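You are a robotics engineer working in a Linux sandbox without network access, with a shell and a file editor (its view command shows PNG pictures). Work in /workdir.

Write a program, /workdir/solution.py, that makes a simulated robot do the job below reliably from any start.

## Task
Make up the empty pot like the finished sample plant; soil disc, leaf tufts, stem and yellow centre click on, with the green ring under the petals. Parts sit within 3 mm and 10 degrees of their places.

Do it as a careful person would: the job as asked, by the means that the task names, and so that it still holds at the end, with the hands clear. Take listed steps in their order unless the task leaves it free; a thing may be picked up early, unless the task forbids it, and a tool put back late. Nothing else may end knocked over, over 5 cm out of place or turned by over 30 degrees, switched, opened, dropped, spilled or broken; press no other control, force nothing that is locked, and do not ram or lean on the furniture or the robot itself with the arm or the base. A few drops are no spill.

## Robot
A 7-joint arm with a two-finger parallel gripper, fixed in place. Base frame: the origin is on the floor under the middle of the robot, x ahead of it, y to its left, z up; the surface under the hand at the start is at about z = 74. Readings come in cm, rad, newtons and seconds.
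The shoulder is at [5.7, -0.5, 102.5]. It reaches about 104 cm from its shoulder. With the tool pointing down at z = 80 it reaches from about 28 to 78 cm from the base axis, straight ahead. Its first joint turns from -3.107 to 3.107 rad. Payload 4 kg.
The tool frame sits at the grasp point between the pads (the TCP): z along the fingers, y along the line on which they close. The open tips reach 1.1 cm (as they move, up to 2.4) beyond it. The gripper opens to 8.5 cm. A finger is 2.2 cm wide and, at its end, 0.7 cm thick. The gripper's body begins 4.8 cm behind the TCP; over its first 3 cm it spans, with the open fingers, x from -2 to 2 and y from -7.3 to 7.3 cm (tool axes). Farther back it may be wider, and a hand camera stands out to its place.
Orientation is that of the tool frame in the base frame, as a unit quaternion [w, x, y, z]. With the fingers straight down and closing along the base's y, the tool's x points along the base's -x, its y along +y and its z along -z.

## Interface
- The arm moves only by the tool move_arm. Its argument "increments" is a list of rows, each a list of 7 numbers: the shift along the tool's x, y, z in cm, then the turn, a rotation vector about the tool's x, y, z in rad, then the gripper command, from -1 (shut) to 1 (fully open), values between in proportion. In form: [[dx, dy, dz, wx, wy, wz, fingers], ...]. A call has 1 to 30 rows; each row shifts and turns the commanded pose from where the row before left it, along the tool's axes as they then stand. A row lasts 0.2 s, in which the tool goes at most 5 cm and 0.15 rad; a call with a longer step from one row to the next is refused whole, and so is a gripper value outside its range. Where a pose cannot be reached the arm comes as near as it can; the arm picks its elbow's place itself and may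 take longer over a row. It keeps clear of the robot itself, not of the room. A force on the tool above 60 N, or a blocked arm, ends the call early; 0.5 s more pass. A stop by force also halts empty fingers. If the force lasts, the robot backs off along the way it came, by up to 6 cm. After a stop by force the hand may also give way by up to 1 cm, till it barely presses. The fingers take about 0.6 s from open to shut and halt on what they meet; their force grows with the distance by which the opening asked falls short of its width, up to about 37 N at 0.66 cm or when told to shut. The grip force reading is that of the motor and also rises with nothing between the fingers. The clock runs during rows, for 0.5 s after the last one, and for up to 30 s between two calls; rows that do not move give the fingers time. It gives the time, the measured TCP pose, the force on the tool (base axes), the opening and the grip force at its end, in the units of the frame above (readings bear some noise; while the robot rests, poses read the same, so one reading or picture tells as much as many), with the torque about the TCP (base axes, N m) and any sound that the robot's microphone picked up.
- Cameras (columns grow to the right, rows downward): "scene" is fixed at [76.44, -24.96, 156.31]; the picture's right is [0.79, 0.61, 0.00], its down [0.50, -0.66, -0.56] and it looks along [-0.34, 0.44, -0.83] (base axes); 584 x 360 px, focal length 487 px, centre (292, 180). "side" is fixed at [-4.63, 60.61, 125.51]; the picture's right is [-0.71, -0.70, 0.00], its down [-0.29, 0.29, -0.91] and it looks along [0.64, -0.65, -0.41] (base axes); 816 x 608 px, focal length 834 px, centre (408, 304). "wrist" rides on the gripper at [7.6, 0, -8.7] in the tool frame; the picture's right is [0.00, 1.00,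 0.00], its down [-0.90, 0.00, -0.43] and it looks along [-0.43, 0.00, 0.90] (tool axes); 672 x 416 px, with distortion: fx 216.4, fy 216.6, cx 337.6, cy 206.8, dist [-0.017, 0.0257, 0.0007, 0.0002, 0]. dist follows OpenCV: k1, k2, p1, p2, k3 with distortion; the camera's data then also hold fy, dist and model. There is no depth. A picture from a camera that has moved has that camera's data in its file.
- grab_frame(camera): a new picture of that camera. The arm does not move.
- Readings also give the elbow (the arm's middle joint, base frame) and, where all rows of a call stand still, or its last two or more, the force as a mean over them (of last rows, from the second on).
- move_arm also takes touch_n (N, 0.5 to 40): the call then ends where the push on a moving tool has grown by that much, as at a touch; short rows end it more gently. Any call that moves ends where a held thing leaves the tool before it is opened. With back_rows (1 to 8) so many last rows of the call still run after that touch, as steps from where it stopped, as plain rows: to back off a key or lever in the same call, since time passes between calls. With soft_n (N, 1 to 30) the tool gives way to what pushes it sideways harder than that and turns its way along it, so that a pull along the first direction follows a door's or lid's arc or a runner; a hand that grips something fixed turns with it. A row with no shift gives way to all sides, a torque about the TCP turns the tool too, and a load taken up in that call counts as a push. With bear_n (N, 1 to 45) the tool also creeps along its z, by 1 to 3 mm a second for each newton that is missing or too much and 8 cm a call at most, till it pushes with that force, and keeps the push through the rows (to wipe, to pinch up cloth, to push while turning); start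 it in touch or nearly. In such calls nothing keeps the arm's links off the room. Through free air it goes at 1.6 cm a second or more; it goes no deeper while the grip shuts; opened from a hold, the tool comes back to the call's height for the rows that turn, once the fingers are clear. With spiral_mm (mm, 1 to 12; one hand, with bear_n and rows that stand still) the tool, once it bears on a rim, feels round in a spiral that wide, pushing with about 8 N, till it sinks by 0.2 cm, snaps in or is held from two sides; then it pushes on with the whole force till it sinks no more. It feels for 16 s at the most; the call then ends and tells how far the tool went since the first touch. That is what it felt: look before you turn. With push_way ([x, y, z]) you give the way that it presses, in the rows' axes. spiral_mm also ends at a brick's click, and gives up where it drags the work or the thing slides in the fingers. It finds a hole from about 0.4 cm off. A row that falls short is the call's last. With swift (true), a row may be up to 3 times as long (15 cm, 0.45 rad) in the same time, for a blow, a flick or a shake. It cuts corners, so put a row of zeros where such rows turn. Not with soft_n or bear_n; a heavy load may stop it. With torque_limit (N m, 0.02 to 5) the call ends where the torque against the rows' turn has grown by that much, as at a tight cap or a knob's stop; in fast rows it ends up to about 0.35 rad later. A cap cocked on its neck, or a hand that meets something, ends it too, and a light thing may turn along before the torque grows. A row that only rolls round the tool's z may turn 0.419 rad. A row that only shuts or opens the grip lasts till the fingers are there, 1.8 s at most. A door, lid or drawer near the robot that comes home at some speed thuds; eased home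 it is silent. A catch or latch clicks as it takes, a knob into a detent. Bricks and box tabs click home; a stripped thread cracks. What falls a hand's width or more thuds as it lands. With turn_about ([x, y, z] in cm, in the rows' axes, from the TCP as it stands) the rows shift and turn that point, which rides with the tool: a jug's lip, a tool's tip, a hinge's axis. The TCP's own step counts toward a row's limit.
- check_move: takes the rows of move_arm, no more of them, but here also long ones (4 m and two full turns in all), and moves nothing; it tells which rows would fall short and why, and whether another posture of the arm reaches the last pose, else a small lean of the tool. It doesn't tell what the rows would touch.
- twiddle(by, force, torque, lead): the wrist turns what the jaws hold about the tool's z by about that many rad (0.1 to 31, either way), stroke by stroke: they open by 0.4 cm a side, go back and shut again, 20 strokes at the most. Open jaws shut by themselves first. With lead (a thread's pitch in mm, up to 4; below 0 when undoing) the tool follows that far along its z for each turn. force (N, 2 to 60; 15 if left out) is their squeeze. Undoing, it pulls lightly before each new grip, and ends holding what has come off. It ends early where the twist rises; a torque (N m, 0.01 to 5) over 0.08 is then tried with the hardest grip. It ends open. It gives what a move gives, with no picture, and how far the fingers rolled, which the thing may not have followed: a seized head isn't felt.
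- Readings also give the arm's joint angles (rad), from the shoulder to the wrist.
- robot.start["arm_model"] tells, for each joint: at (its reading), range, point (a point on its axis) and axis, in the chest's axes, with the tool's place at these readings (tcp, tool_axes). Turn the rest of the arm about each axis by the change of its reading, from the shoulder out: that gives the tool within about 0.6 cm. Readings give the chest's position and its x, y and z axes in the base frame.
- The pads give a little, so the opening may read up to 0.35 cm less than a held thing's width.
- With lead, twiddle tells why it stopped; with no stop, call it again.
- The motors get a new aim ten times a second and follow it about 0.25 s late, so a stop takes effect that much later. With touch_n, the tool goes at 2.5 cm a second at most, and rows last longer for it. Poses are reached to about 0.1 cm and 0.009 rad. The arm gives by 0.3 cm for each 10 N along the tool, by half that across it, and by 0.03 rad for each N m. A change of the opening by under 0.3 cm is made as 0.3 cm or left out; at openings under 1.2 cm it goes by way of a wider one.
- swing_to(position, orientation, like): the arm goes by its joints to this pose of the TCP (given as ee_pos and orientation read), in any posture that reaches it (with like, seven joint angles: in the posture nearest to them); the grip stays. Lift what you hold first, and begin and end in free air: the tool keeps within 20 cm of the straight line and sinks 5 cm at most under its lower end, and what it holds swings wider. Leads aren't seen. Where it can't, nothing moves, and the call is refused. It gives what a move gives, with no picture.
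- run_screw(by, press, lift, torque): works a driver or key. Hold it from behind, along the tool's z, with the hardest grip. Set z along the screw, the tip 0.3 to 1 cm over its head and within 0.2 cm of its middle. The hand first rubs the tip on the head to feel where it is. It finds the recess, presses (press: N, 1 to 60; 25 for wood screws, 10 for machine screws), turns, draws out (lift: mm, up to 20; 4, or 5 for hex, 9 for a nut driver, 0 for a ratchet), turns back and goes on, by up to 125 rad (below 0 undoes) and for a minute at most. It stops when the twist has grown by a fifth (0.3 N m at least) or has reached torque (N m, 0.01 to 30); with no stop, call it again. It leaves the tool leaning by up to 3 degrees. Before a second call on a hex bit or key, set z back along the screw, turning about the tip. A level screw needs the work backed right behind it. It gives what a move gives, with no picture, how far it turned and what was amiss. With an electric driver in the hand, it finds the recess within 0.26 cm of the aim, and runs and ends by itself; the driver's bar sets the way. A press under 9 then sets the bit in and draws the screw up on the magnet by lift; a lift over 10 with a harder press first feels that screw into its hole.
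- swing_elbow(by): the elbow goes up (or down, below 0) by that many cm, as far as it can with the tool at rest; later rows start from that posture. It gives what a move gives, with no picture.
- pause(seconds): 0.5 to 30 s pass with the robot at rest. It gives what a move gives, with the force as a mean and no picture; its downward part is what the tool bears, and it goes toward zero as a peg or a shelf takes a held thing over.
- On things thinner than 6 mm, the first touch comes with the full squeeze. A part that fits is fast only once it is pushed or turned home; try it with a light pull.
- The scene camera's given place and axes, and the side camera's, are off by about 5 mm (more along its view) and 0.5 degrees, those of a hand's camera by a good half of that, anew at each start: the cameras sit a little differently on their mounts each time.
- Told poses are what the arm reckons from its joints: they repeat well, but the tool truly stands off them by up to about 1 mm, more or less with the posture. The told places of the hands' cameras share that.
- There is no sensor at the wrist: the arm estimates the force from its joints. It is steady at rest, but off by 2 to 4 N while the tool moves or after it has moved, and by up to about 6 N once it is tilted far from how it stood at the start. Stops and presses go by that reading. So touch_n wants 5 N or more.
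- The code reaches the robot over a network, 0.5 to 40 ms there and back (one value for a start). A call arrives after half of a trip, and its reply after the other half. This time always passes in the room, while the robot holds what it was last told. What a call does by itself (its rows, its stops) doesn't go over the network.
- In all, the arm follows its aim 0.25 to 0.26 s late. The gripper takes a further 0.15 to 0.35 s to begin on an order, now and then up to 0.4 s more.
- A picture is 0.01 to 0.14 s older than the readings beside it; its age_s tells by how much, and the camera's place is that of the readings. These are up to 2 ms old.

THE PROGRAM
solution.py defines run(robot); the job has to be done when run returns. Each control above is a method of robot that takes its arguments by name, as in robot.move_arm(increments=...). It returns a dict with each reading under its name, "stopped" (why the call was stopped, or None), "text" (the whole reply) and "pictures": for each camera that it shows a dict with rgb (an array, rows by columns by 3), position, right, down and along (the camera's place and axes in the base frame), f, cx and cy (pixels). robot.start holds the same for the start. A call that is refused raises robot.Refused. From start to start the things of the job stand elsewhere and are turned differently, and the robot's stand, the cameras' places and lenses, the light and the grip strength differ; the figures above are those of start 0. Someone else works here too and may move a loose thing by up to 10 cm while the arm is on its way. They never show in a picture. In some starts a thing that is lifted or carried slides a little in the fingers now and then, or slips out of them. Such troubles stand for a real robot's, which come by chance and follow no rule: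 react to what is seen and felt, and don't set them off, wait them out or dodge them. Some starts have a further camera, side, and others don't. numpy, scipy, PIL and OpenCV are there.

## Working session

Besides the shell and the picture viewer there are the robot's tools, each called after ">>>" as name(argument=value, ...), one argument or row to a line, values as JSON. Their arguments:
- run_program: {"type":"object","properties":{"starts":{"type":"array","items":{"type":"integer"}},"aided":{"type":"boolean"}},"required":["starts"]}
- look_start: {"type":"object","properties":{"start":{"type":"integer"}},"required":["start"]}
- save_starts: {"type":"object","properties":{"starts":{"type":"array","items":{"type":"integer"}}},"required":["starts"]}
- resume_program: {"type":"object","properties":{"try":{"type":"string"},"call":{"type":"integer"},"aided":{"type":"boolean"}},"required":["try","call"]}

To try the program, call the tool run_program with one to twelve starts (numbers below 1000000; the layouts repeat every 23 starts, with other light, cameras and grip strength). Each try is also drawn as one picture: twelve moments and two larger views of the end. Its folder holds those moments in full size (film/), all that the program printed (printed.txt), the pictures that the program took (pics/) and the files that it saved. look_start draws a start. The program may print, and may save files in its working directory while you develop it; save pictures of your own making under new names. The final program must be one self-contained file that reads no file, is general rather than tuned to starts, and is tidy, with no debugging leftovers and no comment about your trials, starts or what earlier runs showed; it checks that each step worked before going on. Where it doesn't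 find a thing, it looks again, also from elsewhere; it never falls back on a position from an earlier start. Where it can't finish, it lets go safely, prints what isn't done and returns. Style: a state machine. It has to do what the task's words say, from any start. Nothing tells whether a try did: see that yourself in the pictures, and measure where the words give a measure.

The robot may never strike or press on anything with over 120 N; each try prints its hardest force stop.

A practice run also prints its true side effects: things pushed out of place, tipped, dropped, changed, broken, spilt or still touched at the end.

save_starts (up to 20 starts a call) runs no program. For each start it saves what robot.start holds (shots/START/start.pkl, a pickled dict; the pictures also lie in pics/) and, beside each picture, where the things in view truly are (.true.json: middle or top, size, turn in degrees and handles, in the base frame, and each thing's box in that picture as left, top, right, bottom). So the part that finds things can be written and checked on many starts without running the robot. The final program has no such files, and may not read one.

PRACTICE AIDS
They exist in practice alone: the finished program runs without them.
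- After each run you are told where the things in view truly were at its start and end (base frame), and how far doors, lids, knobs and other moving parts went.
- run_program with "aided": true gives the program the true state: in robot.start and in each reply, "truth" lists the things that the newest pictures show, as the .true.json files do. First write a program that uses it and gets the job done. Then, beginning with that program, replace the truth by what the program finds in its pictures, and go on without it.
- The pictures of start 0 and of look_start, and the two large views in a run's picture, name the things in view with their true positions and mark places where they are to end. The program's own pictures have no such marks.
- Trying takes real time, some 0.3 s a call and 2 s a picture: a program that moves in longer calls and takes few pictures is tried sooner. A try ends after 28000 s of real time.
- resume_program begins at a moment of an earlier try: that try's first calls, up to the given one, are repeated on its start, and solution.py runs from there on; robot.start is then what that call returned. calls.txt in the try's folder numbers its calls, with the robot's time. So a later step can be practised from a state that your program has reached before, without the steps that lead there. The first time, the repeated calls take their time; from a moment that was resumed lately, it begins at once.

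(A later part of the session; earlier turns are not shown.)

```bash
cd /workdir && cat src/d_parts.py src/e_fit.py
```

```text
# ---------------------------------------------------------------- the parts

@dataclass(frozen=True, eq=False)
class Kind:
    name: str
    colour: str
    model: list            # painted solids, as the colour maps show them
    hull: list             # (radius, height) pairs of the shape that it rests on
    radius: float
    height: float
    period: float = 0.0    # angle after which it looks the same again; 0 if it is round
    hold: float = 0.0      # height of the point that the pads take
    depth: float = 0.0     # how far the finger tips reach past that point
    floor: float = 0.0     # height that the finger tips have to stay above
    width: float = 0.0     # opening when it is held
    opening: float = 0.0   # opening to come down on it with
    seat: float = 0.0      # height of its place above the pot's underside
    entry: float = 0.0     # how far above its place it first meets what takes it
    clicks: bool = False
    lying: float = np.pi / 2  # lean of its axis when it lies on its side
    mark: list = None      # the foot or the hole, which shows best where it is in the hand


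def painted(colour, *solids, strength=1.0):
    return [(colour, strength, solid) for solid in solids]


PEGS = [2.9 * level(np.pi / 4 + k * np.pi / 2) for k in range(4)]
PEG_MODEL = painted('green', lathe((0.31, 0), (0.31, 0.85), sides=10))


def model_at(model, pose):
    return [(colour, strength, place(pose, solid)) for colour, strength, solid in model]


POT = Kind('pot', 'drab', hull=[(4.4, 0), (5.05, 7.5)], radius=5.05, height=7.5, model=(
    painted(None, lathe((4.4, 0), (4.8, 5.5), sides=40))
    + painted('drab', lathe((5.0, 5.9), (5.1, 7.4), sides=40))))

DISC = Kind(
    'soil disc', 'drab', hull=[(4.42, 0), (4.42, 0.8), (0.3, 3.5)], radius=4.45, height=3.5, period=np.pi / 2,
    model=(painted('drab', lathe((4.42, 0), (4.42, 0.8), sides=40))
           + [solid for peg in PEGS for solid in model_at(PEG_MODEL, frame(peg + 0.8 * UP))]
           + painted('drab', lathe((0.8, 0.8), (0.8, 2.6))) + model_at(PEG_MODEL, frame(2.6 * UP))),
    hold=1.9, depth=0.75, floor=1.05, width=1.6, opening=3.2, seat=5.8, entry=1.7, clicks=True)

TUFT = Kind(
    'leaf tuft', 'green', hull=[(0.57, 0), (1.1, 3), (1.65, 5.9), (0.4, 7.7)], radius=1.7, height=7.7, lying=1.39,
    model=(painted('green', lathe((1.13, 4.37), (1.45, 5.7), (0.89, 7.23)), strength=0.45)
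           + painted('green', lathe((0.52, 0), (0.52, 1.95)),
                     lathe((0.52, 1.95), (1.13, 4.37), (1.07, 5.75), (0.51, 7.18)))),
    mark=(painted('green', lathe((0.54, 0), (0.54, 1.95)))
          + painted(None, lathe((0.8, 2.6), (1.7, 5.9), (0.9, 7.7)))),
    hold=5.9, depth=0.9, floor=4.0, width=3.35, opening=5.2, seat=6.6, entry=0.9, clicks=True)

STEM = Kind(
    'stem', 'green', hull=[(0.6, 0), (0.6, 1.7), (0.35, 4), (0.35, 7), (0.6, 10), (0.24, 12.65)],
    radius=0.6, height=12.65,
    model=painted('green', lathe((0.57, 0), (0.57, 1.74)), lathe((0.35, 1), (0.35, 9.9)),
                  lathe((0.61, 9.75), (0.61, 10.0)), lathe((0.27, 9.9), (0.27, 12.48))),
    mark=(painted('green', lathe((0.57, 0), (0.57, 1.74)), lathe((0.35, 1), (0.35, 5)))
          + painted(None, lathe((0.7, 4.5), (0.7, 12.7)))),
    hold=9.9, depth=1.6, floor=7.0, width=1.16, opening=2.8, seat=8.4, entry=0.9, clicks=True)

SEPALS = Kind(
    'green ring', 'green', hull=[(1, 0), (1, 1)], radius=1.0, height=1.0, period=np.pi / 3,
    model=painted('green', *whorl(0, (0.9, 0.6, 0.22), (1.6, 0.45, 0.47), (2.0, 0.05, 0.63)),
                  lathe((1.02, 0), (1.02, 1))),
    mark=painted('hole', lathe((0.29, 1.0))),
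    hold=0.65, depth=0.42, floor=0.2, width=1.95, opening=3.6, seat=18.4, entry=2.65)

PETALS = Kind(
    'petal ring', 'red', hull=[(0.65, 0), (2.75, 1.35), (2.2, 1.55)], radius=2.9, height=1.5, period=np.pi / 3,
    model=painted('red', *whorl(0, (0.5, 0.4, 0), (1.63, 1.38, 0.62), (2.52, 0.75, 1.16), (2.89, 0.08, 1.38)),
                  *whorl(np.pi / 6, (0.4, 0.3, 0.3), (1.71, 1.01, 1.19), (2.27, 0.08, 1.55)),
                  lathe((0.65, 0), (0.65, 0.8))),
    mark=painted('hole', lathe((0.29, 0.8))),
    hold=1.3, depth=0.85, floor=0.25, width=5.04, opening=6.8, seat=19.4, entry=1.65)

CENTRE = Kind(
    'yellow centre', 'yellow', hull=[(0.75, 0), (0.75, 1.45), (0.5, 1.75)], radius=0.75, height=1.75,
    model=painted('yellow', lathe((0.63, 0.09), (0.63, 1.54), (0.43, 1.83))),
    hold=1.1, depth=0.5, floor=0.55, width=1.5, opening=3.2, seat=20.33, entry=0.75, clicks=True)

ASSEMBLY = [DISC, TUFT, TUFT, TUFT, TUFT, STEM, SEPALS, PETALS, CENTRE]


@dataclass(eq=False)
class Thing:
    kind: Kind
    pose: np.ndarray
    score: float = 0.0

    def point(self, height):
        return place(self.pose, height * UP)

    @property
    def middle(self):
        return self.point(self.kind.height / 2)

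    def solids(self):
        """Solids that enclose all that shows of it."""
        solids = [solid for _, _, solid in self.kind.model]
        if self.kind is TUFT:
            solids.append(lathe((1.1, 4), (1.75, 5.9), (0.9, 7.7)))
        return [place(self.pose, solid) for solid in solids]

    def confuses(self, view, pose, colours):
        """Whether it may cover a model at this pose in this view, or be taken for it."""
        camera = view.camera[:3, 3]
        in_front = apart(camera, self.middle) < apart(camera, pose[:3, 3]) + self.kind.radius
        above = self.point(self.kind.height)[2] > pose[2, 3] + 2
        return self.kind.colour in colours or (in_front and above)

    def posts(self):
        """Upright cylinders (x, y, radius, top) that enclose it."""
        kind = self.kind
        count = 1 + int(kind.height * np.sin(lean(self.pose)) / 0.7)
        centres = [self.point(h) for h in np.linspace(kind.height, 0, count)]
        return [(x, y, kind.radius, z + kind.radius * np.sin(lean(self.pose))) for x, y, z in centres]


class Clutter:
    """Something that is not part of the job and has to be left alone."""

    def __init__(self, footprint, margin, top):
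        self.footprint, self.margin, self.top = footprint[:, :2], margin, top

    def solids(self):
        corners = cv2.convexHull(np.float32(self.footprint))[:, 0]
        profile = (self.margin, TABLE_Z), (self.margin, self.top)
        return [np.vstack([lathe(*profile, at=corner, sides=8) for corner in corners])]

    def confuses(self, view, pose, colours):
        nearest = np.linalg.norm(self.footprint - view.camera[:2, 3], axis=1).min() - self.margin
        return self.top > pose[2, 3] + 4 and nearest < apart(view.camera[:3, 3], pose[:3, 3]) + 3

    def covers(self, point):
        return np.linalg.norm(self.footprint - point[:2], axis=1).min() < self.margin

    def posts(self):
        spread = np.unique(np.round(self.footprint / 0.8), axis=0, return_index=True)[1]
        return [(x, y, self.margin, self.top) for x, y in self.footprint[spread]]


# ---------------------------------------------------------------- fitting models to pictures

class Patch:
    """The piece of one view in which a model is compared with the colour maps.

    A model is a list of (colour, strength, solid); later solids are painted over earlier ones.
    Where a solid of no fixed colour (None) shows, the picture is left out of the comparison.
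    """

    def __init__(self, view, model, pose, others, margin):
        self.model, self.matrix = model, view.matrix()
        self.points = np.vstack([solid for _, _, solid in model])
        self.cuts = np.cumsum([len(solid) for _, _, solid in model])[:-1]
        self.colours = sorted({colour for colour, _, _ in model if colour})
        pixels = view.project(place(pose, self.points))
        self.low = np.clip(pixels.min(axis=0) - margin, 0, view.size).astype(int)
        high = np.clip(pixels.max(axis=0) + margin, 0, view.size).astype(int)
        self.size = high - self.low
        self.usable = self.size.min() > 8 and place(seen_from(view.camera, pose), [0, 0, 0])[2] > 3
        if self.usable:
            window = np.s_[self.low[1]:high[1], self.low[0]:high[0]]
            hidden = [solid for other in others if other.confuses(view, pose, self.colours)
                      for solid in other.solids()]
            self.weight = np.float32(view.free[window] * (1 - view.outline(hidden, 2)[window]))
            if view.load is not None:
                self.weight *= 1 - view.load[window]
            self.seen = [view.colour(colour)[window] for colour in self.colours]
            self.fine = 2 if self.size.prod() > 15000 else 4
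            self.weight *= 1 - cv2.dilate(np.uint8(self.draw(pose, [None])[0] > 0.5), np.ones((5, 5), np.uint8))

    def draw(self, pose, colours=None):
        pixels = (project(self.matrix @ pose, self.points) - self.low + 0.5) * self.fine - 0.5
        pieces = np.split(pixels, self.cuts)
        drawings = []
        for colour in colours or self.colours:
            canvas = np.zeros(self.size[::-1] * self.fine, np.uint8)
            for (own, strength, _), piece in zip(self.model, pieces):
                fill(canvas, piece, int(250 * strength) if own == colour else 0)
            drawings.append(cv2.resize(canvas, tuple(self.size), interpolation=cv2.INTER_AREA) / np.float32(250))
        return drawings

    def misfit(self, pose, blur):
        step = max(1, int(blur))
        layers = [cv2.GaussianBlur(self.weight * (drawn - seen), (0, 0), blur)[::step, ::step]
                  for drawn, seen in zip(self.draw(pose), self.seen)]
        return np.ravel(layers) * step * np.sqrt(2.8 * blur)

    def overlap(self, pose):
        """Pixel counts of what model and picture share, of the model, and of both together."""
        counts = np.zeros(3)
        for drawn, seen in zip(self.draw(pose), self.seen):
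            near = cv2.dilate(np.uint8(drawn > 0), np.ones((9, 9), np.uint8)) * self.weight
            counts += [np.sum(near * layer) for layer in (np.minimum(drawn, seen), drawn, np.maximum(drawn, seen))]
        return counts


def patches_of(model, pose, views, others=(), margin=8):
    return [p for p in (Patch(view, model, pose, others, margin) for view in views) if p.usable]


def agreement(patches, pose):
    """How well a model at this pose matches the pictures, from 0 to 1."""
    shared, _, both = sum((patch.overlap(pose) for patch in patches), np.zeros(3))
    return shared / (both + 10)


def spun_to_match(model, pose, views, others):
    """The pose turned, by up to an eighth of a turn, to where the model's green pieces show."""
    green = [solid for solid in model if solid[0] == 'green']
    poses = [pose @ frame(axes=turn(UP * angle)) for angle in np.arange(-9, 9) * np.pi / 36]
    return max(poses, key=lambda turned: agreement(patches_of(green, turned, views, others), turned))


def fit(model, pose, views, shift, tilt=0.0, spin=0.0, others=(), pivot=None, axes=np.eye(3), blurs=(4, 2, 1)):
    """Refine a pose so that the model matches the views; gives the pose and the agreement.

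    shift and tilt tell how far the pose may be off along and about the given axes, and spin how
    far about the part's own axis; a zero keeps that one fixed. others: things to look past.
    """
    spread = np.r_[shift, np.multiply(tilt, np.ones(3)), spin]
    free = np.flatnonzero(spread)
    extent = np.vstack([solid for _, _, solid in model])
    pivot = extent.mean(axis=0) * UP if pivot is None else np.asarray(pivot, float)
    size = np.linalg.norm(extent - pivot, axis=1).max()
    nudge = np.r_[[0.06] * 3, [0.08 / size] * 3, 0.08 / np.hypot(*extent[:, :2].T).max()]

    def moved(x):
        turned = turn(axes @ x[3:6]) @ pose[:3, :3] @ turn(UP * x[6])
        return frame(place(pose, pivot) + axes @ x[:3] - turned @ pivot, turned)

    x, patches = np.zeros(7), []
    for blur in blurs:
        patches = patches_of(model, moved(x), views, others, 6 + 3 * blur)
        if not patches:
            return pose, 0.0

        def misfit(y):
            return np.concatenate([p.misfit(moved(y), blur) for p in patches] + [y[free] / spread[free]])

        now = misfit(x)
        for _ in range(5):
            probes = np.diag(nudge * max(1, blur / 2))[free]
            slopes = np.array([(misfit(x + d) - misfit(x - d)) / 2 for d in probes])
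            step = -np.linalg.solve(slopes @ slopes.T, slopes @ now) @ probes
            trials = [(x + gain * step, misfit(x + gain * step)) for gain in (0.5, 1, 2)]
            best, then = min(trials, key=lambda trial: trial[1] @ trial[1])
            if then @ then >= now @ now:
                break
            x, now = best, then
            if np.max(np.abs(step) / nudge) < 0.15 * blur:
                break
    return moved(x), agreement(patches, moved(x))
```

```bash
cd /workdir && cat src/f_find.py
```

```text
# ---------------------------------------------------------------- finding things

class Plan:
    """A map of the work area seen from above, and the kit's board on it."""

    def __init__(self, origin, low, high, cell):
        self.cell = cell
        self.corner = origin @ frame([low[0], low[1], 0])
        self.size = tuple(int((b - a) / cell) for a, b in zip(low, high))
        self.board = origin
        self.table = np.ones(self.size[::-1], np.uint8)

    def mark_table(self, views):
        """Leave out whatever lies beyond the table's edges."""
        surface = self.occupied(views, 'wood', TABLE_Z) | self.occupied(views, 'board', BOARD_Z)
        blobs = self.blobs(surface, 1.5)
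        if blobs:
            self.table[:] = 0
            fill(self.table, place(np.linalg.inv(self.corner), blobs[0])[:, :2] / self.cell, 1)

    def points(self, mask):
        return place(self.corner, np.c_[columns, rows, 0 * rows] * self.cell)

    def votes(self, views, colours, z):
        """For each cell, how many views show one of these colours at this height."""
        plane = frame([0, 0, z]) @ self.corner @ np.diag([self.cell, self.cell, 1, 1])
        total = np.zeros(self.size[::-1], np.float32)
        rows, columns = np.indices(total.shape)
        for view in views:
            warp = (view.matrix() @ plane)[:, [0, 1, 3]]
            picture = np.float32(sum(view.colour(colour) for colour in colours) * view.free)
            ahead = warp[2, 0] * columns + warp[2, 1] * rows + warp[2, 2] > 1
            total += ahead * cv2.warpPerspective(picture, warp, self.size,
                                                 flags=cv2.WARP_INVERSE_MAP | cv2.INTER_LINEAR)
        return total

    def occupied(self, views, colour, z):
        """Cells that show this colour at this height and through which the ground hardly ever shows."""
        found = self.votes(views, [colour], z)
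        clear = self.votes(views, [name for name in ('wood', 'board') if name != colour], z)
        return self.table * ((found > min(1.2, 0.55 * len(views))) & (found > 2.2 * clear))

    def blobs(self, mask, thinnest=0.0):
        """The points of each connected patch of a mask, the largest first."""
        width = 2 * int(thinnest / self.cell / 2) + 1
        mask = cv2.morphologyEx(mask, cv2.MORPH_CLOSE, np.ones((min(width, 5),) * 2, np.uint8))
        mask = cv2.morphologyEx(mask, cv2.MORPH_OPEN, cv2.getStructuringElement(cv2.MORPH_ELLIPSE, (width, width)))
        count, labels = cv2.connectedComponents(mask)
        return sorted((self.points(labels == k) for k in range(1, count)), key=len, reverse=True)

    def inside(self, points):
        """How far these points lie inside the board's edge (below 0: outside)."""
        local = place(np.linalg.inv(self.board), points)[..., :2]
        return np.min(BOARD_SIZE / 2 - np.abs(local), axis=-1)

    def ground(self, points, margin=0.0):
        return np.where(self.inside(points) > margin, BOARD_Z, TABLE_Z)

    def hover(self, kind, pose):
        """How far a part is above the ground (below 0: sunk in); the board's edge is not known exactly."""
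        points = place(pose, lathe(*kind.hull))
        return min((np.min(points[:, 2] - self.ground(points, margin)) for margin in (-0.6, 0, 0.6)), key=abs)


def find_board(views):
    """The board's frame (x across it, away from the robot) and the size of what was seen of it."""
    plan = Plan(np.eye(4), (-120, -120), (120, 120), 0.3)
    found, bare = plan.votes(views, ['board'], BOARD_Z), plan.votes(views, ['wood'], BOARD_Z)
    blobs = plan.blobs(np.uint8(found > 0.4 + bare), 2.0)
    if not blobs or len(blobs[0]) * plan.cell ** 2 < 150:
        return None, np.zeros(2)
    centre, size, angle = cv2.minAreaRect(np.float32(blobs[0][:, :2]))
    heading = np.radians(angle) + (np.pi / 2 if size[0] > size[1] else 0)
    heading += np.pi if level(heading)[:2] @ centre < 0 else 0
    edge = plan.points((found > 0.5) & (cv2.blur(np.float32(found > bare), (3, 3)) < 0.8) & (cv2.blur(bare, (5, 5)) > 0.3))

    def misfit(x):
        plan.board = frame([x[0], x[1], 0], turn(UP * x[2]))
        return np.r_[plan.inside(edge) - 0.1, 0.1 * (x[:2] - centre), x[2] - heading]

    misfit(least_squares(misfit, [*centre, heading], loss='cauchy', f_scale=0.3).x)
    return plan.board, np.sort(size)


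def find_clutter(plan, views):
    """The dish, the ball in it, and the sample plant, which stands beyond the board."""
    clutter = [Clutter(points, 0.4, BOARD_Z + 2.3)
               for points in plan.blobs(plan.occupied(views, 'blue', BOARD_Z + 2), 1.0)]
    for points in plan.blobs(plan.occupied(views, 'lime', BOARD_Z + 4), 2.0):
        width = min(cv2.minAreaRect(np.float32(points[:, :2]))[1])
        clutter.append(Clutter(points.mean(axis=0)[None], width / 2 + 0.6, BOARD_Z + 7.1))
    for points in plan.blobs(plan.occupied(views, 'green', TABLE_Z + 11.5), 1.0):
        if place(np.linalg.inv(plan.board), points.mean(axis=0))[0] > BOARD_SIZE[0] / 2 + 2:
            clutter.append(Clutter(points, 6.5, TABLE_Z + 23))
    return clutter


def resting_poses(kind, points, ground):
    """The ways in which a part may stand or lie on the patch of these points."""
    centre = points.mean(axis=0) * [1, 1, 0] + ground * UP
    spins = [turn(UP * kind.period * k / 3) for k in range(3 if kind.period else 1)]
    poses = [frame(centre, spin) for spin in spins]
    if kind in (SEPALS, PETALS, CENTRE):
        poses += [frame(centre + kind.height * UP, spin @ turn([np.pi, 0, 0])) for spin in spins]

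    def lying(middle, heading, spin=np.eye(3)):
        axes = turn(UP * heading) @ turn([0, kind.lying, 0]) @ spin
        return frame(middle - axes[:, 2] * kind.height / 2, axes)

    if kind in (SEPALS, CENTRE):
        poses += [lying(centre + kind.radius * UP, heading, spin)
                  for heading in np.arange(12) * np.pi / 6 for spin in spins]
    if kind in (TUFT, STEM) and len(points) > 10:
        offsets = (points - centre) * [1, 1, 0]
        along = np.linalg.svd(offsets, full_matrices=False)[2][0]
        low, high = np.min(offsets @ along), np.max(offsets @ along)
        if high - low > 0.4 * kind.height:
            middle = centre + along * (low + high) / 2 + (1.2 if kind is TUFT else 0.6) * UP
            poses += [lying(middle, bearing(along * way)) for way in (1, -1)]
    return poses


def at_rest(kind, pose, plan):
    """The nearest pose in which a part stands or lies flat on the ground; None if it seems propped up."""
    middle = place(pose, kind.height / 2 * UP)
    on_edge = plan.inside(middle) < 0.7 and plan.inside(place(pose, lathe(*kind.hull))).max() > -0.3
    rest = min((0, kind.lying, np.pi), key=lambda angle: abs(angle - lean(pose)))
    if abs(rest - lean(pose)) > (0.04 if on_edge or kind is POT else 0.11):
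        return None
    axis = np.sin(rest) * level(bearing(pose[:, 2])) + np.cos(rest) * UP
    flat = frame(middle - axis * kind.height / 2, turn(swing(pose[:3, 2], axis)) @ pose[:3, :3])
    hover = plan.hover(kind, flat)
    return shifted(flat, -hover * UP) if abs(hover) < 0.8 else None


def settle(kind, pose, views, others, plan):
    """Fit a loose part; it scores the less the farther it is from resting on the ground."""
    spin = 0.3 if kind.period else 0
    lying = 1 < lean(pose) < 2
    if lying:
        rise = 0.08 if kind.height > 5 else 0
        axes = turn(UP * bearing(pose[:, 2]))
        pose, score = fit(kind.model, pose, views, (1, 1, 0.2), (0, rise, 0.3), spin, others, axes=axes)
    else:
        tilt = 0.15 if kind in (POT, DISC, PETALS) else 0
        pose, score = fit(kind.model, pose, views, (1, 1, 0.4), (tilt, tilt, 0), spin, others)
        if kind is DISC:
            pose = spun_to_match(kind.model, pose, views, others)
            pose, score = fit(kind.model, pose, views, (1, 1, 0.4), (tilt, tilt, 0), spin, others, blurs=(2, 1))
    flat = at_rest(kind, pose, plan)
    if flat is not None:
        pose, score = fit(kind.model, flat, views, (0.5, 0.5, 0), (0, 0, 0.1 * lying), spin, others, blurs=(2, 1))
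    hover = abs(plan.hover(kind, pose))
    return pose, (score - 0.15 * max(hover - 0.3, 0)) * (hover < 1.3 and not 0.55 < lean(pose) < 1.1)


def oddness(thing, plan):
    """A small handicap for the less likely of two poses that look almost the same.

    Parts mostly stand upright, and one that has toppled off the board has its top away from it.
    """
    fell_off = -2.5 < plan.inside(thing.middle) < 0 and 1 < lean(thing.pose) < 2
    towards_board = plan.inside(thing.middle + thing.pose[:3, 2]) - plan.inside(thing.middle)
    return 0.02 * lean(thing.pose) + (0.02 * towards_board if fell_off else 0)


def find(kinds, views, plan, others=(), near=None):
    """All parts of these kinds that the views show, the best match first."""
    candidates = []
    for kind in dict.fromkeys(kinds):
        slices = {POT: (7.0,), DISC: (0.8,)}.get(kind, (0.5, 1.1))
        mask = np.max([plan.occupied(views, kind.colour, ground + z)
                       for ground in (TABLE_Z, BOARD_Z) for z in slices], axis=0)
        for points in plan.blobs(mask, kind.radius if kind.colour == 'drab' else 0):
            centre, area = points.mean(axis=0), len(points) * plan.cell ** 2
            if (not 0.1 * kind.radius ** 2 < area < 8 * kind.radius ** 2 + 40
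                    or (near is not None and apart(centre, near) > 16)
                    or any(isinstance(other, Clutter) and other.covers(centre) for other in others)):
                continue
            poses = resting_poses(kind, points, plan.ground(centre))
            scores = [agreement(patches_of(kind.model, pose, views, others), pose) for pose in poses]
            tried = []
            for score, pose in sorted(zip(scores, poses), key=lambda entry: -entry[0]):
                if score > max(0.15, 0.7 * max(scores)) and all(pose[:3, 2] @ axis < 0.7 for axis in tried):
                    tried.append(pose[:3, 2])
                    candidates.append(Thing(kind, *settle(kind, pose, views, others, plan)))
    things = []
    for thing in sorted(candidates, key=lambda candidate: oddness(candidate, plan) - candidate.score):
        taken = any(other.kind.colour == thing.kind.colour
                    and apart(other.middle, thing.middle) < max(2.5, other.kind.radius) for other in things)
        if thing.score > (0.7 if thing.kind.colour == 'drab' else 0.45) and not taken:
            things.append(thing)
    return things
```

```bash
cd /workdir && cat src/g_arm.py
```

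```text
# ---------------------------------------------------------------- the arm

SHOULDER = np.array([6.0, 0.0, 102.5])
UPPER_ARM, FOREARM, WRIST_TO_TCP = 42.0, 31.4, 31.0
POINTING_DOWN = np.diag([1.0, -1.0, -1.0])
CAMERA_AT = np.array([7.6, 0.0, -8.7])
MAX_ROWS = 30
GIVE = 0.065  # how far the arm's aim lies beyond the tool for each newton that it pushes with


class Setback(Exception):
    """Something went otherwise than planned, and the work has to be looked at afresh."""


def hand_axes(heading, pitch=0.0):
    """The hand pointing down with its camera on this side; pitch swings the tips that way."""
    return turn(UP * heading) @ POINTING_DOWN @ turn([0, pitch, 0])


def tilt_and_heading(tool):
    tilt = swing(-UP, tool[:3, 2])
    return tilt, bearing(turn(-tilt) @ tool[:3, 0])


def wrist_of(tool):
    return place(tool, -WRIST_TO_TCP * UP) - SHOULDER


def outwards(point):
    return bearing(point[:2] - SHOULDER[:2])


def strain(tool, slack=0.0):
    """How awkward a pose is for the arm with its elbow up; infinite if it cannot take it."""
    wrist = wrist_of(tool)
    span = np.linalg.norm(wrist)
    if not 27 - slack < span < 71.3 + slack:
        return np.inf
    slope = (np.arcsin(wrist[2] / span)
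             - np.arccos((span ** 2 + FOREARM ** 2 - UPPER_ARM ** 2) / (2 * span * FOREARM)))
    forearm = np.cos(slope) * level(bearing(wrist)) + np.sin(slope) * UP
    bend = swing(tool[:3, 2], forearm)
    twist, roll = np.arccos(np.clip([level(bearing(wrist) - np.pi / 2), tool[:3, 1]] @ unit(bend), -1, 1))
    if np.linalg.norm(bend) > 1.93 + slack / 20 or max(roll, twist + 0.7) > 2.65 + slack / 10:
        return np.inf
    return 0.1 * roll ** 2 + max(0, span - 69) / 4 + 3 * max(0, 0.35 - np.linalg.norm(bend))


def interpolate(start, goal, step=3.0):
    """Poses from start to goal that turn the hand the way its last joint has room to."""
    (tilt0, heading0), (tilt1, heading1) = tilt_and_heading(start), tilt_and_heading(goal)
    side0, side1 = bearing(wrist_of(start)), bearing(wrist_of(goal))
    sweep = wrap(heading1 - side1) - wrap(heading0 - side0) + wrap(side1 - side0)
    shift = goal[:3, 3] - start[:3, 3]
    count = 1 + int(max(np.linalg.norm(shift) / step, (abs(sweep) + np.linalg.norm(tilt1 - tilt0)) / 0.13))
    return [frame(start[:3, 3] + shift * s, turn(tilt0 + (tilt1 - tilt0) * s) @ hand_axes(heading0 + sweep * s))
            for s in np.linspace(0, 1, count + 1)]


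class Arm:
    """The robot's controls in terms of poses, and its latest readings."""

    def __init__(self, robot):
        self.robot, self.eye = robot, Eye()
        self.command, self.holding = 1.0, None
        self.snapped = self.popped = False
        self.idle = np.zeros(3)
        self.read(robot.start)

    def read(self, reply):
        w, x, y, z = reply['orientation']
        self.tool = frame(reply['ee_pos'], Rotation.from_quat([x, y, z, w]).as_matrix())
        self.gap, self.force = reply['finger_gap'], np.array(reply['force'], float)
        self.joints = reply['joint angles']
        heard = ' '.join(line for line in (reply.get('text') or '').splitlines() if line.startswith('heard'))
        self.snapped |= 'snap' in heard
        self.popped |= 'pop' in heard
        if self.holding is not None and self.gap < self.holding - 0.6:
            self.holding = None
            raise Setback('the part slipped in the fingers')

    @property
    def contorted(self):
        """Whether the elbow has wandered far from the top, or the wrist has turned over."""
        return abs(self.joints[2]) > 1.5 or abs(self.joints[4]) > 2.3 or self.joints[5] < 0

    def send(self, steps, **options):
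        """Run steps (shift and turn along the tool's axes); tells whether a touch ended them."""
        rows = [[float(value) for value in (*step, self.command)] for step in steps]
        for first in range(0, len(rows), MAX_ROWS):
            reply = self.robot.move_arm(increments=rows[first:first + MAX_ROWS], **options)
            self.read(reply)
            if reply['stopped'] and not options:
                raise Setback(f'the arm was stopped: {reply["stopped"]}')
            if reply['stopped']:
                return True
        return False

    def follow(self, waypoints):
        poses = [self.tool]
        for waypoint in waypoints:
            poses += interpolate(poses[-1], waypoint, 3.5)[1:]
        for first in range(0, len(poses) - 1, MAX_ROWS):
            stretch = poses[first:first + MAX_ROWS + 1]
            steps = [seen_from(a, b) for a, b in zip(stretch, stretch[1:])]
            self.send([(*step[:3, 3], *turn_vector(step[:3, :3])) for step in steps])
            if np.linalg.norm(self.tool[:3, 3] - stretch[-1][:3, 3]) > 1.0:
                raise Setback('the arm fell short of its goal')

    def shift(self, vector, step=3.0, **options):
        count = 1 + int(np.linalg.norm(vector) / step)
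        return self.send([(*(self.tool[:3, :3].T @ vector / count), 0, 0, 0)] * count, **options)

    def feel(self, vector, force=5.0, step=0.2):
        """Shift slowly until something is touched; tells whether it was."""
        return self.shift(vector, step, touch_n=force)

    def tare(self):
        """Take the present reading as that of a tool that touches nothing."""
        self.idle = self.force

    @property
    def load(self):
        return self.force - self.idle

    def bear(self, force, **options):
        way = [float(value) for value in self.tool[:3, :3].T @ -UP]
        self.send([(0,) * 6] * 4, bear_n=force, push_way=way, **options)

    def ease(self):
        """Take back a downward push."""
        if self.load[2] > 4:
            self.shift(GIVE * self.load[2] * UP)

    def press_home(self, lowest):
        """Push harder and harder until something snaps or the tool has sunk to this height.

        The arm drifts sideways under load, which would lever the disc out of the pot, so
        that drift is steered out after each step.
        """
        start, steered = self.tool[:3, 3], np.zeros(3)
        for force in range(8, 30, 2):
            for _ in range(3):
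                drift = (self.tool[:3, 3] - start) * [1, 1, 0]
                relaxed = drift + 0.06 * self.load * [1, 1, 0]
                step = unit(relaxed) * min(np.linalg.norm(relaxed), 0.14) - drift
                if np.linalg.norm(step) > 0.085 and not self.snapped:
                    self.shift(step)
                    steered += step
            if self.snapped or self.tool[2, 3] < lowest or np.linalg.norm(steered) > 0.8:
                break
            self.bear(force)
        self.shift(GIVE * (self.load[2] - 1.5) * UP - steered)

    def tug(self):
        """Tell whether the held part stays where it is under a light pull."""
        height = self.tool[2, 3]
        for _ in range(8):
            if self.load[2] < -4 or self.tool[2, 3] > height + 0.4:
                break
            self.shift(max(GIVE * (self.load[2] + 3), 0.12) * UP)
        fast = self.load[2] < -4
        self.shift(GIVE * min(self.load[2] + 1, 0) * UP)
        return fast

    def open(self, gap):
        self.holding = None
        command = float(np.clip(2 * gap / FULL_GAP - 1, -1, 1))
        if command != self.command:
            self.command = command
            self.send([(0,) * 6])

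    def shut(self):
        self.command = -1.0
        self.send([(0,) * 6])
        self.send([(0,) * 6])

    def unfold(self, goal):
        """Go to this pose and take the posture with the elbow up; by rows if the joints find no way."""
        side = bearing(wrist_of(goal))
        x, y, z, w = Rotation.from_matrix(goal[:3, :3]).as_quat()
        like = [float(angle) for angle in (side, 0.3, 0, 1.4, 0, 1.0, wrap(tilt_and_heading(goal)[1] - side))]
        for _ in range(2):
            try:
                reply = self.robot.swing_to(position=goal[:3, 3].tolist(), orientation=[w, x, y, z], like=like)
                return self.read(reply)
            except self.robot.Refused:
                with suppress(Setback):
                    self.follow([goal])

    def look(self):
        picture = self.robot.grab_frame(camera='wrist')['pictures']['wrist']
        if self.eye.balance is None:
            self.eye.balance = white_balance(picture['rgb'])
        return View(picture, self.tool, self.gap, self.eye)


def route(start, goal, body, posts):
    """Waypoints that lift a body of points (tool frame) over the posts on its way."""
    poses = interpolate(start, goal, 2.0)
    for _ in range(2):
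        heights = []
        for pose in poses:
            points = place(pose, body)
            from_ends = min(apart(pose[:3, 3], end[:3, 3]) for end in (start, goal))
            floor = BOARD_Z + min(9.5, 1.5 + from_ends)
            heights.append(pose[2, 3] + max(rise_needed(points, posts, 1.8), floor - points[:, 2].min()))
        heights = maximum_filter1d(heights, 3)
        heights = np.minimum(np.maximum.accumulate(heights), np.maximum.accumulate(heights[::-1])[::-1])
        poses = [within_reach(shifted(pose, (z - pose[2, 3]) * UP)) for pose, z in zip(poses, heights)]
    return poses[:1] + poses + poses[-1:] + [goal]


def within_reach(tool):
    """The pose, drawn in towards the shoulder if the arm cannot stretch so far."""
    wrist = wrist_of(tool)
    excess = np.hypot(*wrist[:2]) - np.sqrt(max(72.3 ** 2 - wrist[2] ** 2, 0))
    return shifted(tool, -max(excess, 0) * level(bearing(wrist)))
```

```bash
cd /workdir && sed -n 1,340p src/h_job.py
```

```text
# ---------------------------------------------------------------- the job

MAX_SETBACKS = 14
MAX_TRIES = 12
MAX_TAPS = 18
SKIM = 0.05  # how near the finger tips may come to the ground


def likeliest_offset(misses):
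    """The likeliest sideways error of the aim that these misses have not ruled out."""
    span = np.linspace(-0.5, 0.5, 41)
    offsets = box(span, span, [0])
    belief = np.exp(-np.sum(offsets ** 2, axis=1) / (2 * 0.16 ** 2))
    for miss in misses:
        belief *= 1 - 0.97 * np.exp(-(np.linalg.norm((offsets - miss)[:, :2], axis=1) / 0.11) ** 4)
    return offsets[np.argmax(cv2.GaussianBlur(belief.reshape(41, 41), (0, 0), 2))]


def reaching(position, heading, pitch=0.0):
    """A pose of the hand here with the least further pitch outwards that the arm can take."""
    outward = level(outwards(position))
    for extra in np.arange(0, 0.6, 0.05):
        tool = frame(position, turn(np.cross(outward, UP) * extra) @ hand_axes(heading, pitch))
        if strain(tool) < np.inf:
            return tool
    return None


class Job:
    """A state machine: each state does one step and returns the next state."""

    def __init__(self, robot):
        self.robot, self.arm = robot, Arm(robot)
        self.board = self.plan = self.bare = self.pot = None
        self.loose, self.clutter = [], []
        self.seated = []       # parts in place, with their poses in the pot's frame
        self.part = None       # the loose part that is being worked on
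        self.held = None       # its pose in the tool frame, while it is held
        self.place = None      # its place, in the pot's frame
        self.seat = None       # the same place in the base frame, as last measured
        self.shunned = []      # headings of the hand from which it could not be taken
        self.grasps = self.aims = self.setbacks = 0
        self.laid_flat = self.calibrated = False

    def run(self):
        state = self.find_work
        while state:
            try:
                state = state()
            except (Setback, self.robot.Refused, ValueError, cv2.error) as trouble:
                self.setbacks += 1
                print(f'{state.__name__}: {trouble}')
                if state == self.give_up:
                    return
                state = self.recover if self.setbacks <= MAX_SETBACKS else self.give_up

    # ------------------------------------------------ what is where

    @property
    def wanted(self):
        return ASSEMBLY[len(self.seated):]

    def plant(self):
        if self.pot is None:
            return []
        return [self.pot] + [Thing(thing.kind, self.pot.pose @ thing.pose) for thing in self.seated]

    def plant_model(self):
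        return POT.model + [solid for thing in self.seated for solid in model_at(thing.kind.model, thing.pose)]

    def in_hand(self, view=None):
        tool = self.arm.tool if view is None else view.tool
        return [] if self.held is None else [Thing(self.part.kind, tool @ self.held)]

    def surroundings(self, *ignored):
        return [thing for thing in self.plant() + self.loose + self.clutter
                if thing not in ignored and not (thing is self.part and self.held is not None)]

    def posts(self, *ignored):
        return np.reshape([post for thing in self.surroundings(*ignored) for post in thing.posts()], (-1, 4))

    def body(self):
        """Points of the hand and of what it holds (tool frame)."""
        load = [] if self.held is None else Thing(self.part.kind, self.held).solids()
        return np.vstack([hand_points(self.arm.gap)] + load)

    def travel(self, goal, *ignored):
        self.arm.follow(route(self.arm.tool, goal, self.body(), self.posts(*ignored)))

    def straighten(self):
        """Take a contorted arm back to its usual posture, high above the table."""
        if self.arm.contorted:
            heading = outwards(self.arm.tool[:3, 3])
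            station = frame(SHOULDER + 55 * level(heading) + 20 * UP, hand_axes(heading, 0.96))
            with suppress(Setback):
                self.travel(station)
            if self.arm.tool[2, 3] > SHOULDER[2]:
                self.arm.unfold(station)

    def look(self):
        """A view in which a held part counts as part of the hand."""
        view = self.arm.look()
        view.load = view.outline([solid for thing in self.in_hand() for solid in thing.solids()], 3)
        return view

    def look_round(self, target, heading, sides=(1, -1)):
        """Close views of a point from its left (1), its right (-1) or from behind (0)."""
        ahead, left = level(heading), level(heading + np.pi / 2)
        body, posts, views = self.body(), self.posts(), []
        for side in sides:
            options = []
            for back, aside in ((3, 6), (3, 3), (0, 6), (0, 3), (-3, 6), (-3, 3), (6, 3)):
                position = target + 6 * UP - (back + 6 * (side == 0)) * ahead + side * aside * left
                position[2] += rise_needed(place(frame(position, hand_axes(heading)), body), posts, 2.0)
                tool = reaching(position, heading)
                if tool is not None:
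                    tool[2, 3] += rise_needed(place(tool, body), posts, 1.5)
                    options.append((tool[2, 3] - 1.2 * aside + 0.4 * abs(back - 3) + strain(tool, 1), tool))
            if options:
                self.travel(min(options, key=lambda option: option[0])[1])
                views.append(self.look())
        return views

    # ------------------------------------------------ states: getting to know the table

    def find_work(self):
        """Unfold the arm and turn it until the camera has the whole board in view."""
        arm = self.arm
        first = heading = outwards(arm.tool[:3, 3])
        arm.open(FULL_GAP)
        arm.shift(max(0, 108 - arm.tool[2, 3]) * UP)
        for attempt, sweep in enumerate((0.8, -0.8, 1.6, -1.6, 0, 0, 0)):
            station = frame(SHOULDER + 38 * level(heading) + 6 * UP, hand_axes(heading, 0.44))
            arm.follow([station]) if attempt else arm.unfold(station)
            self.board, size = find_board([arm.look()])
            if self.board is not None and np.all(size > 0.9 * BOARD_SIZE):
                break
            heading = first + sweep if self.board is None else outwards(self.board[:3, 3])
        if self.board is None:
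            raise Setback('the board is not in sight')
        return self.survey

    def survey(self):
        """Look over the table from several stations and find all that is still needed."""
        self.arm.open(FULL_GAP)
        views = []
        for stations in (((-20, -22), (0, -22), (0, 5), (0, 32), (-20, 32), (-20, 5)),
                         ((-28, -9), (-10, -36), (-10, -9), (8, -9), (8, 18), (-10, 18), (-10, 44), (-28, 18))):
            for x, y in stations:
                position = place(self.board, [x - 5.7, y, 102])
                tool = reaching(position, bearing(self.board[:, 0]), 0.2)
                if tool is not None and strain(tool) < np.inf:
                    self.travel(tool)
                    views.append(self.look())
            missing = self.take_stock(views)
            if not missing:
                return self.steady_pot if not self.seated else self.choose
        if self.pot is None or self.wanted[0] in missing and not any(t.kind is self.wanted[0] for t in self.loose):
            raise Setback('not found: ' + ', '.join(kind.name for kind in missing))
        return self.steady_pot if not self.seated else self.choose

    def take_stock(self, views):
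        """Find everything in the survey's views; gives the kinds that are missing."""
        if not self.calibrated:
            self.arm.eye.mounting, self.calibrated = calibrate(views), True
            board, size = find_board(views)
            if np.all(size > 0.9 * BOARD_SIZE):
                self.board = board
        self.plan = Plan(self.board, (-45, -55), (35, 60), 0.3)
        self.plan.mark_table(views)
        self.bare = self.plan.occupied(views, 'wood', TABLE_Z)
        self.clutter = find_clutter(self.plan, views)
        self.loose, self.part = [], None
        if not (self.seated and self.track_plant(views)):
            self.find_plant(views)
        missing = list(self.wanted)
        for thing in find(self.wanted, views, self.plan, self.surroundings()):
            if thing.kind in missing and not (self.pot and apart(thing.middle, self.pot.middle) < 4.5):
                missing.remove(thing.kind)
                self.loose.append(thing)
        return missing + [POT] * (self.pot is None)

    def track_plant(self, views):
        """Bring the pot's pose up to date if it is still about where it was."""
        spin = 0.05 if self.seated else 0
        others = [thing for thing in self.surroundings() if thing in self.loose + self.clutter]
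        pose, score = fit(self.plant_model(), self.pot.pose, views, (0.6, 0.6, 0), 0, spin, others)
        if score > 0.72:
            self.pot.pose = pose
        return score > 0.72

    def find_plant(self, views):
        """Find the pot afresh, with whatever it already holds."""
        if not self.seated:
            self.pot = next(iter(find([POT], views, self.plan, self.clutter)), None)
            return
        found = self.plan.occupied(views, 'drab', BOARD_Z + 6.5) | self.plan.occupied(views, 'green', BOARD_Z + 6.5)
        model, options = self.plant_model(), []
        for points in self.plan.blobs(found, POT.radius):
            centre = points.mean(axis=0)
            poses = [frame(centre + self.plan.ground(centre) * UP, turn(UP * angle))
                     for angle in np.arange(24) * np.pi / 12]
            pose = max(poses, key=lambda pose: agreement(patches_of(model, pose, views, self.clutter), pose))
            if apart(centre, self.pot.middle) < 18:
                pose = fit(model, pose, views, (1.5, 1.5, 0), 0, 0.3, self.clutter)[0]
                pose = spun_to_match(model, pose, views, self.clutter)
                options.append(fit(model, pose, views, (0.5, 0.5, 0), 0, 0.1, self.clutter, blurs=(2, 1)))
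        pose, score = max(options, key=lambda option: option[1], default=(None, 0))
        if score < 0.65:
            raise Setback('the pot is not in sight')
        self.pot.pose = pose

    def steady_pot(self):
        """See that the pot stands flat; one that hangs over the board's edge is slid clear."""
        home = self.pot.middle
        for _ in range(4):
            views = self.look_round(self.pot.point(POT.height + 2), outwards(self.pot.middle), (1, 0, -1))
            found = find([POT], views, self.plan, self.surroundings(self.pot), self.pot.middle)
            if not found:
                raise Setback('the pot is not where it was')
            self.pot = found[0]
            foot = self.pot.pose[:3, 3]
            inside = self.plan.inside(foot)
            inward = unit([self.plan.inside(foot + step) - inside for step in np.diag([0.1, 0.1, 0])])
            if lean(self.pot.pose) > 0.04 and -4.8 < inside < 1:
                slide = -inward * (4.7 + inside)
            elif lean(self.pot.pose) > 0.06:
                slide = unit(self.pot.pose[:3, 2] * [1, 1, 0]) * 1.5
            elif -1 < inside < 3:
                slide = inward * (4 - inside)
            else:
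                break
            allowed = 4.4 - apart(self.pot.middle, home) + 3.75 * lean(self.pot.pose)
            if allowed < 0.4:
                break
            self.slide_pot(unit(slide), min(np.linalg.norm(slide), allowed))
        return self.choose

    def slide_pot(self, way, distance):
        """Push the pot along with the shut fingers, low on its wall so that it does not tip."""
        self.arm.open(0)
        body, posts = self.body(), self.posts(self.pot)
        wall = self.pot.point(2.0) - 4.35 * way
        wall[2] = BOARD_Z + 1.3
        options = []
        for heading in bearing(way) + np.arange(8) * np.pi / 4:
            for slant in (0.35, 0.5):
                axes = turn(np.cross(way, UP) * slant) @ hand_axes(heading)
                points = body @ axes.T
                low = points[:, 2] < points[:, 2].min() + 1.5
                tool = frame(wall - way * np.max(points[low] @ way) - UP * points[:, 2].min(), axes)
                start, end = shifted(tool, -2.5 * way), shifted(tool, distance * way)
                room = min(clearance(place(pose, body), posts) for pose in (start, tool, end))
                upper = place(tool, body)[points[:, 2] > points[:, 2].min() + 4]
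                if room > 0.5 and clearance(upper, self.pot.posts()) > 0.2:
                    options.append((strain(start) + strain(end) + slant - room / 2, start))
        cost, start = min(options, key=lambda option: option[0], default=(np.inf, None))
        if cost < np.inf:
            self.travel(shifted(start, 3 * UP))
            if not self.arm.feel(-3 * UP, 8, 0.5):
                self.arm.feel((2.5 + distance) * way, 12, 0.4)
                self.arm.shift(-2.5 * way)
                self.pot.pose = shifted(self.pot.pose, distance * way)
            self.arm.shift(10 * UP)

    # ------------------------------------------------ states: taking a part

    def choose(self):
        """Pick the next part in the order of assembly."""
        if not self.wanted:
            return self.finish
        candidates = [thing for thing in self.loose if thing.kind is self.wanted[0]]
        if not candidates:
            return self.survey
        self.part = min(candidates, key=lambda thing: apart(thing.middle, self.pot.middle))
        return self.inspect

    def inspect(self):
        """Measure the part from close by; it may no longer be where the survey saw it."""
        part = self.part
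        self.grasps += 1
        if self.grasps > MAX_TRIES:
            return self.give_up
        self.straighten()
        tool = self.plan_grasp()
        heading = outwards(part.middle) if tool is None or lean(part.pose) > 1 else tilt_and_heading(tool)[1]
        top = part.middle * [1, 1, 0] + UP * max(post[3] for post in part.posts())
        sides = (1, 0, -1) if part.kind in (DISC, PETALS) or lean(part.pose) > 1 else (1, -1)
        views = self.look_round(top, heading, sides)
        found = [thing for thing in find([part.kind], views, self.plan, self.surroundings(part), part.middle)
                 if all(apart(thing.middle, other.middle) > 2.5 for other in self.plant() + self.loose
                        if other is not part and other.kind.colour == part.kind.colour)]
        if not found:
            raise Setback(f'the {part.kind.name} is not where it was')
        moved = apart(found[0].middle, part.middle)
        part.pose = found[0].pose
        return self.inspect if moved > 3 else self.grasp

    def grasp_at(self, spin, pitch):
        """The tool's pose on the part, turned about its axis and pitched about the closing line.

        A slanted pad reaches lowest with one corner, so a low part is taken near that corner.
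        """
        kind, pose = self.part.kind, self.part.pose
        fallen = lean(pose) > 1
        axes = pose[:3, :3] if kind is PETALS else turn(UP * bearing(pose[:, 2])) @ turn([0, lean(pose), 0])
        axes = axes @ hand_axes(spin, pitch)
        slant = np.arccos(np.clip(-axes[2, 2], -1, 1)) if fallen else abs(pitch)
        if slant > 1.05:
            return None
        hold = self.part.point(kind.height / 2 if fallen and kind in (SEPALS, CENTRE) else kind.hold)
        room = hold[2] - (self.plan.ground(hold) + SKIM if fallen else self.part.point(kind.floor)[2])
        from_edge = min(PAD_HALF_WIDTH, room / max(2 * np.sin(slant), 0.01))
        depth = min(max(kind.depth, 0.7 * fallen), (room - from_edge * np.sin(slant)) / np.cos(slant))
        if depth < 0.11:
            return None
        in_tool = [-np.sign(axes[2, 0]) * (PAD_HALF_WIDTH - from_edge), 0, finger_tip(kind.width) - depth]
        return frame(hold - axes @ in_tool, axes)

    def plan_grasp(self):
        """The best free way to take the part: as straight along its axis as reach and room allow."""
        kind, tilted = self.part.kind, lean(self.part.pose)
        spins = np.arange(6) * np.pi / 3 if kind is PETALS else np.arange(24) * np.pi / 12
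        pitches = np.arange(-31, 32) / 10 if tilted > 1 else np.arange(-8, 9) / 10
        posts, options = self.posts(self.part), []
        for spin in spins:
            for pitch in pitches:
                tool = self.grasp_at(spin, pitch)
                if tool is None or abs(tool[2, 1]) > (0.05 if tilted > 1 else 0.35):
                    continue
                shun = sum(abs(np.sin(tilt_and_heading(tool)[1] - heading)) < 0.5 for heading in self.shunned)
                cost = (strain(tool) + strain(shifted(tool, 10 * UP), 0.5) + 3 * shun + 3 * abs(tool[2, 1])
                        + (4 if pitch > 0 or tilted > 1 else 6) * abs(pitch))
                if cost < np.inf:
                    options.append((cost, tool))
        opened = hand_points(kind.opening)
        body = np.vstack([opened, hand_points(kind.width)])
        best = (np.inf, None)
        for cost, tool in sorted(options, key=lambda option: option[0]):
```

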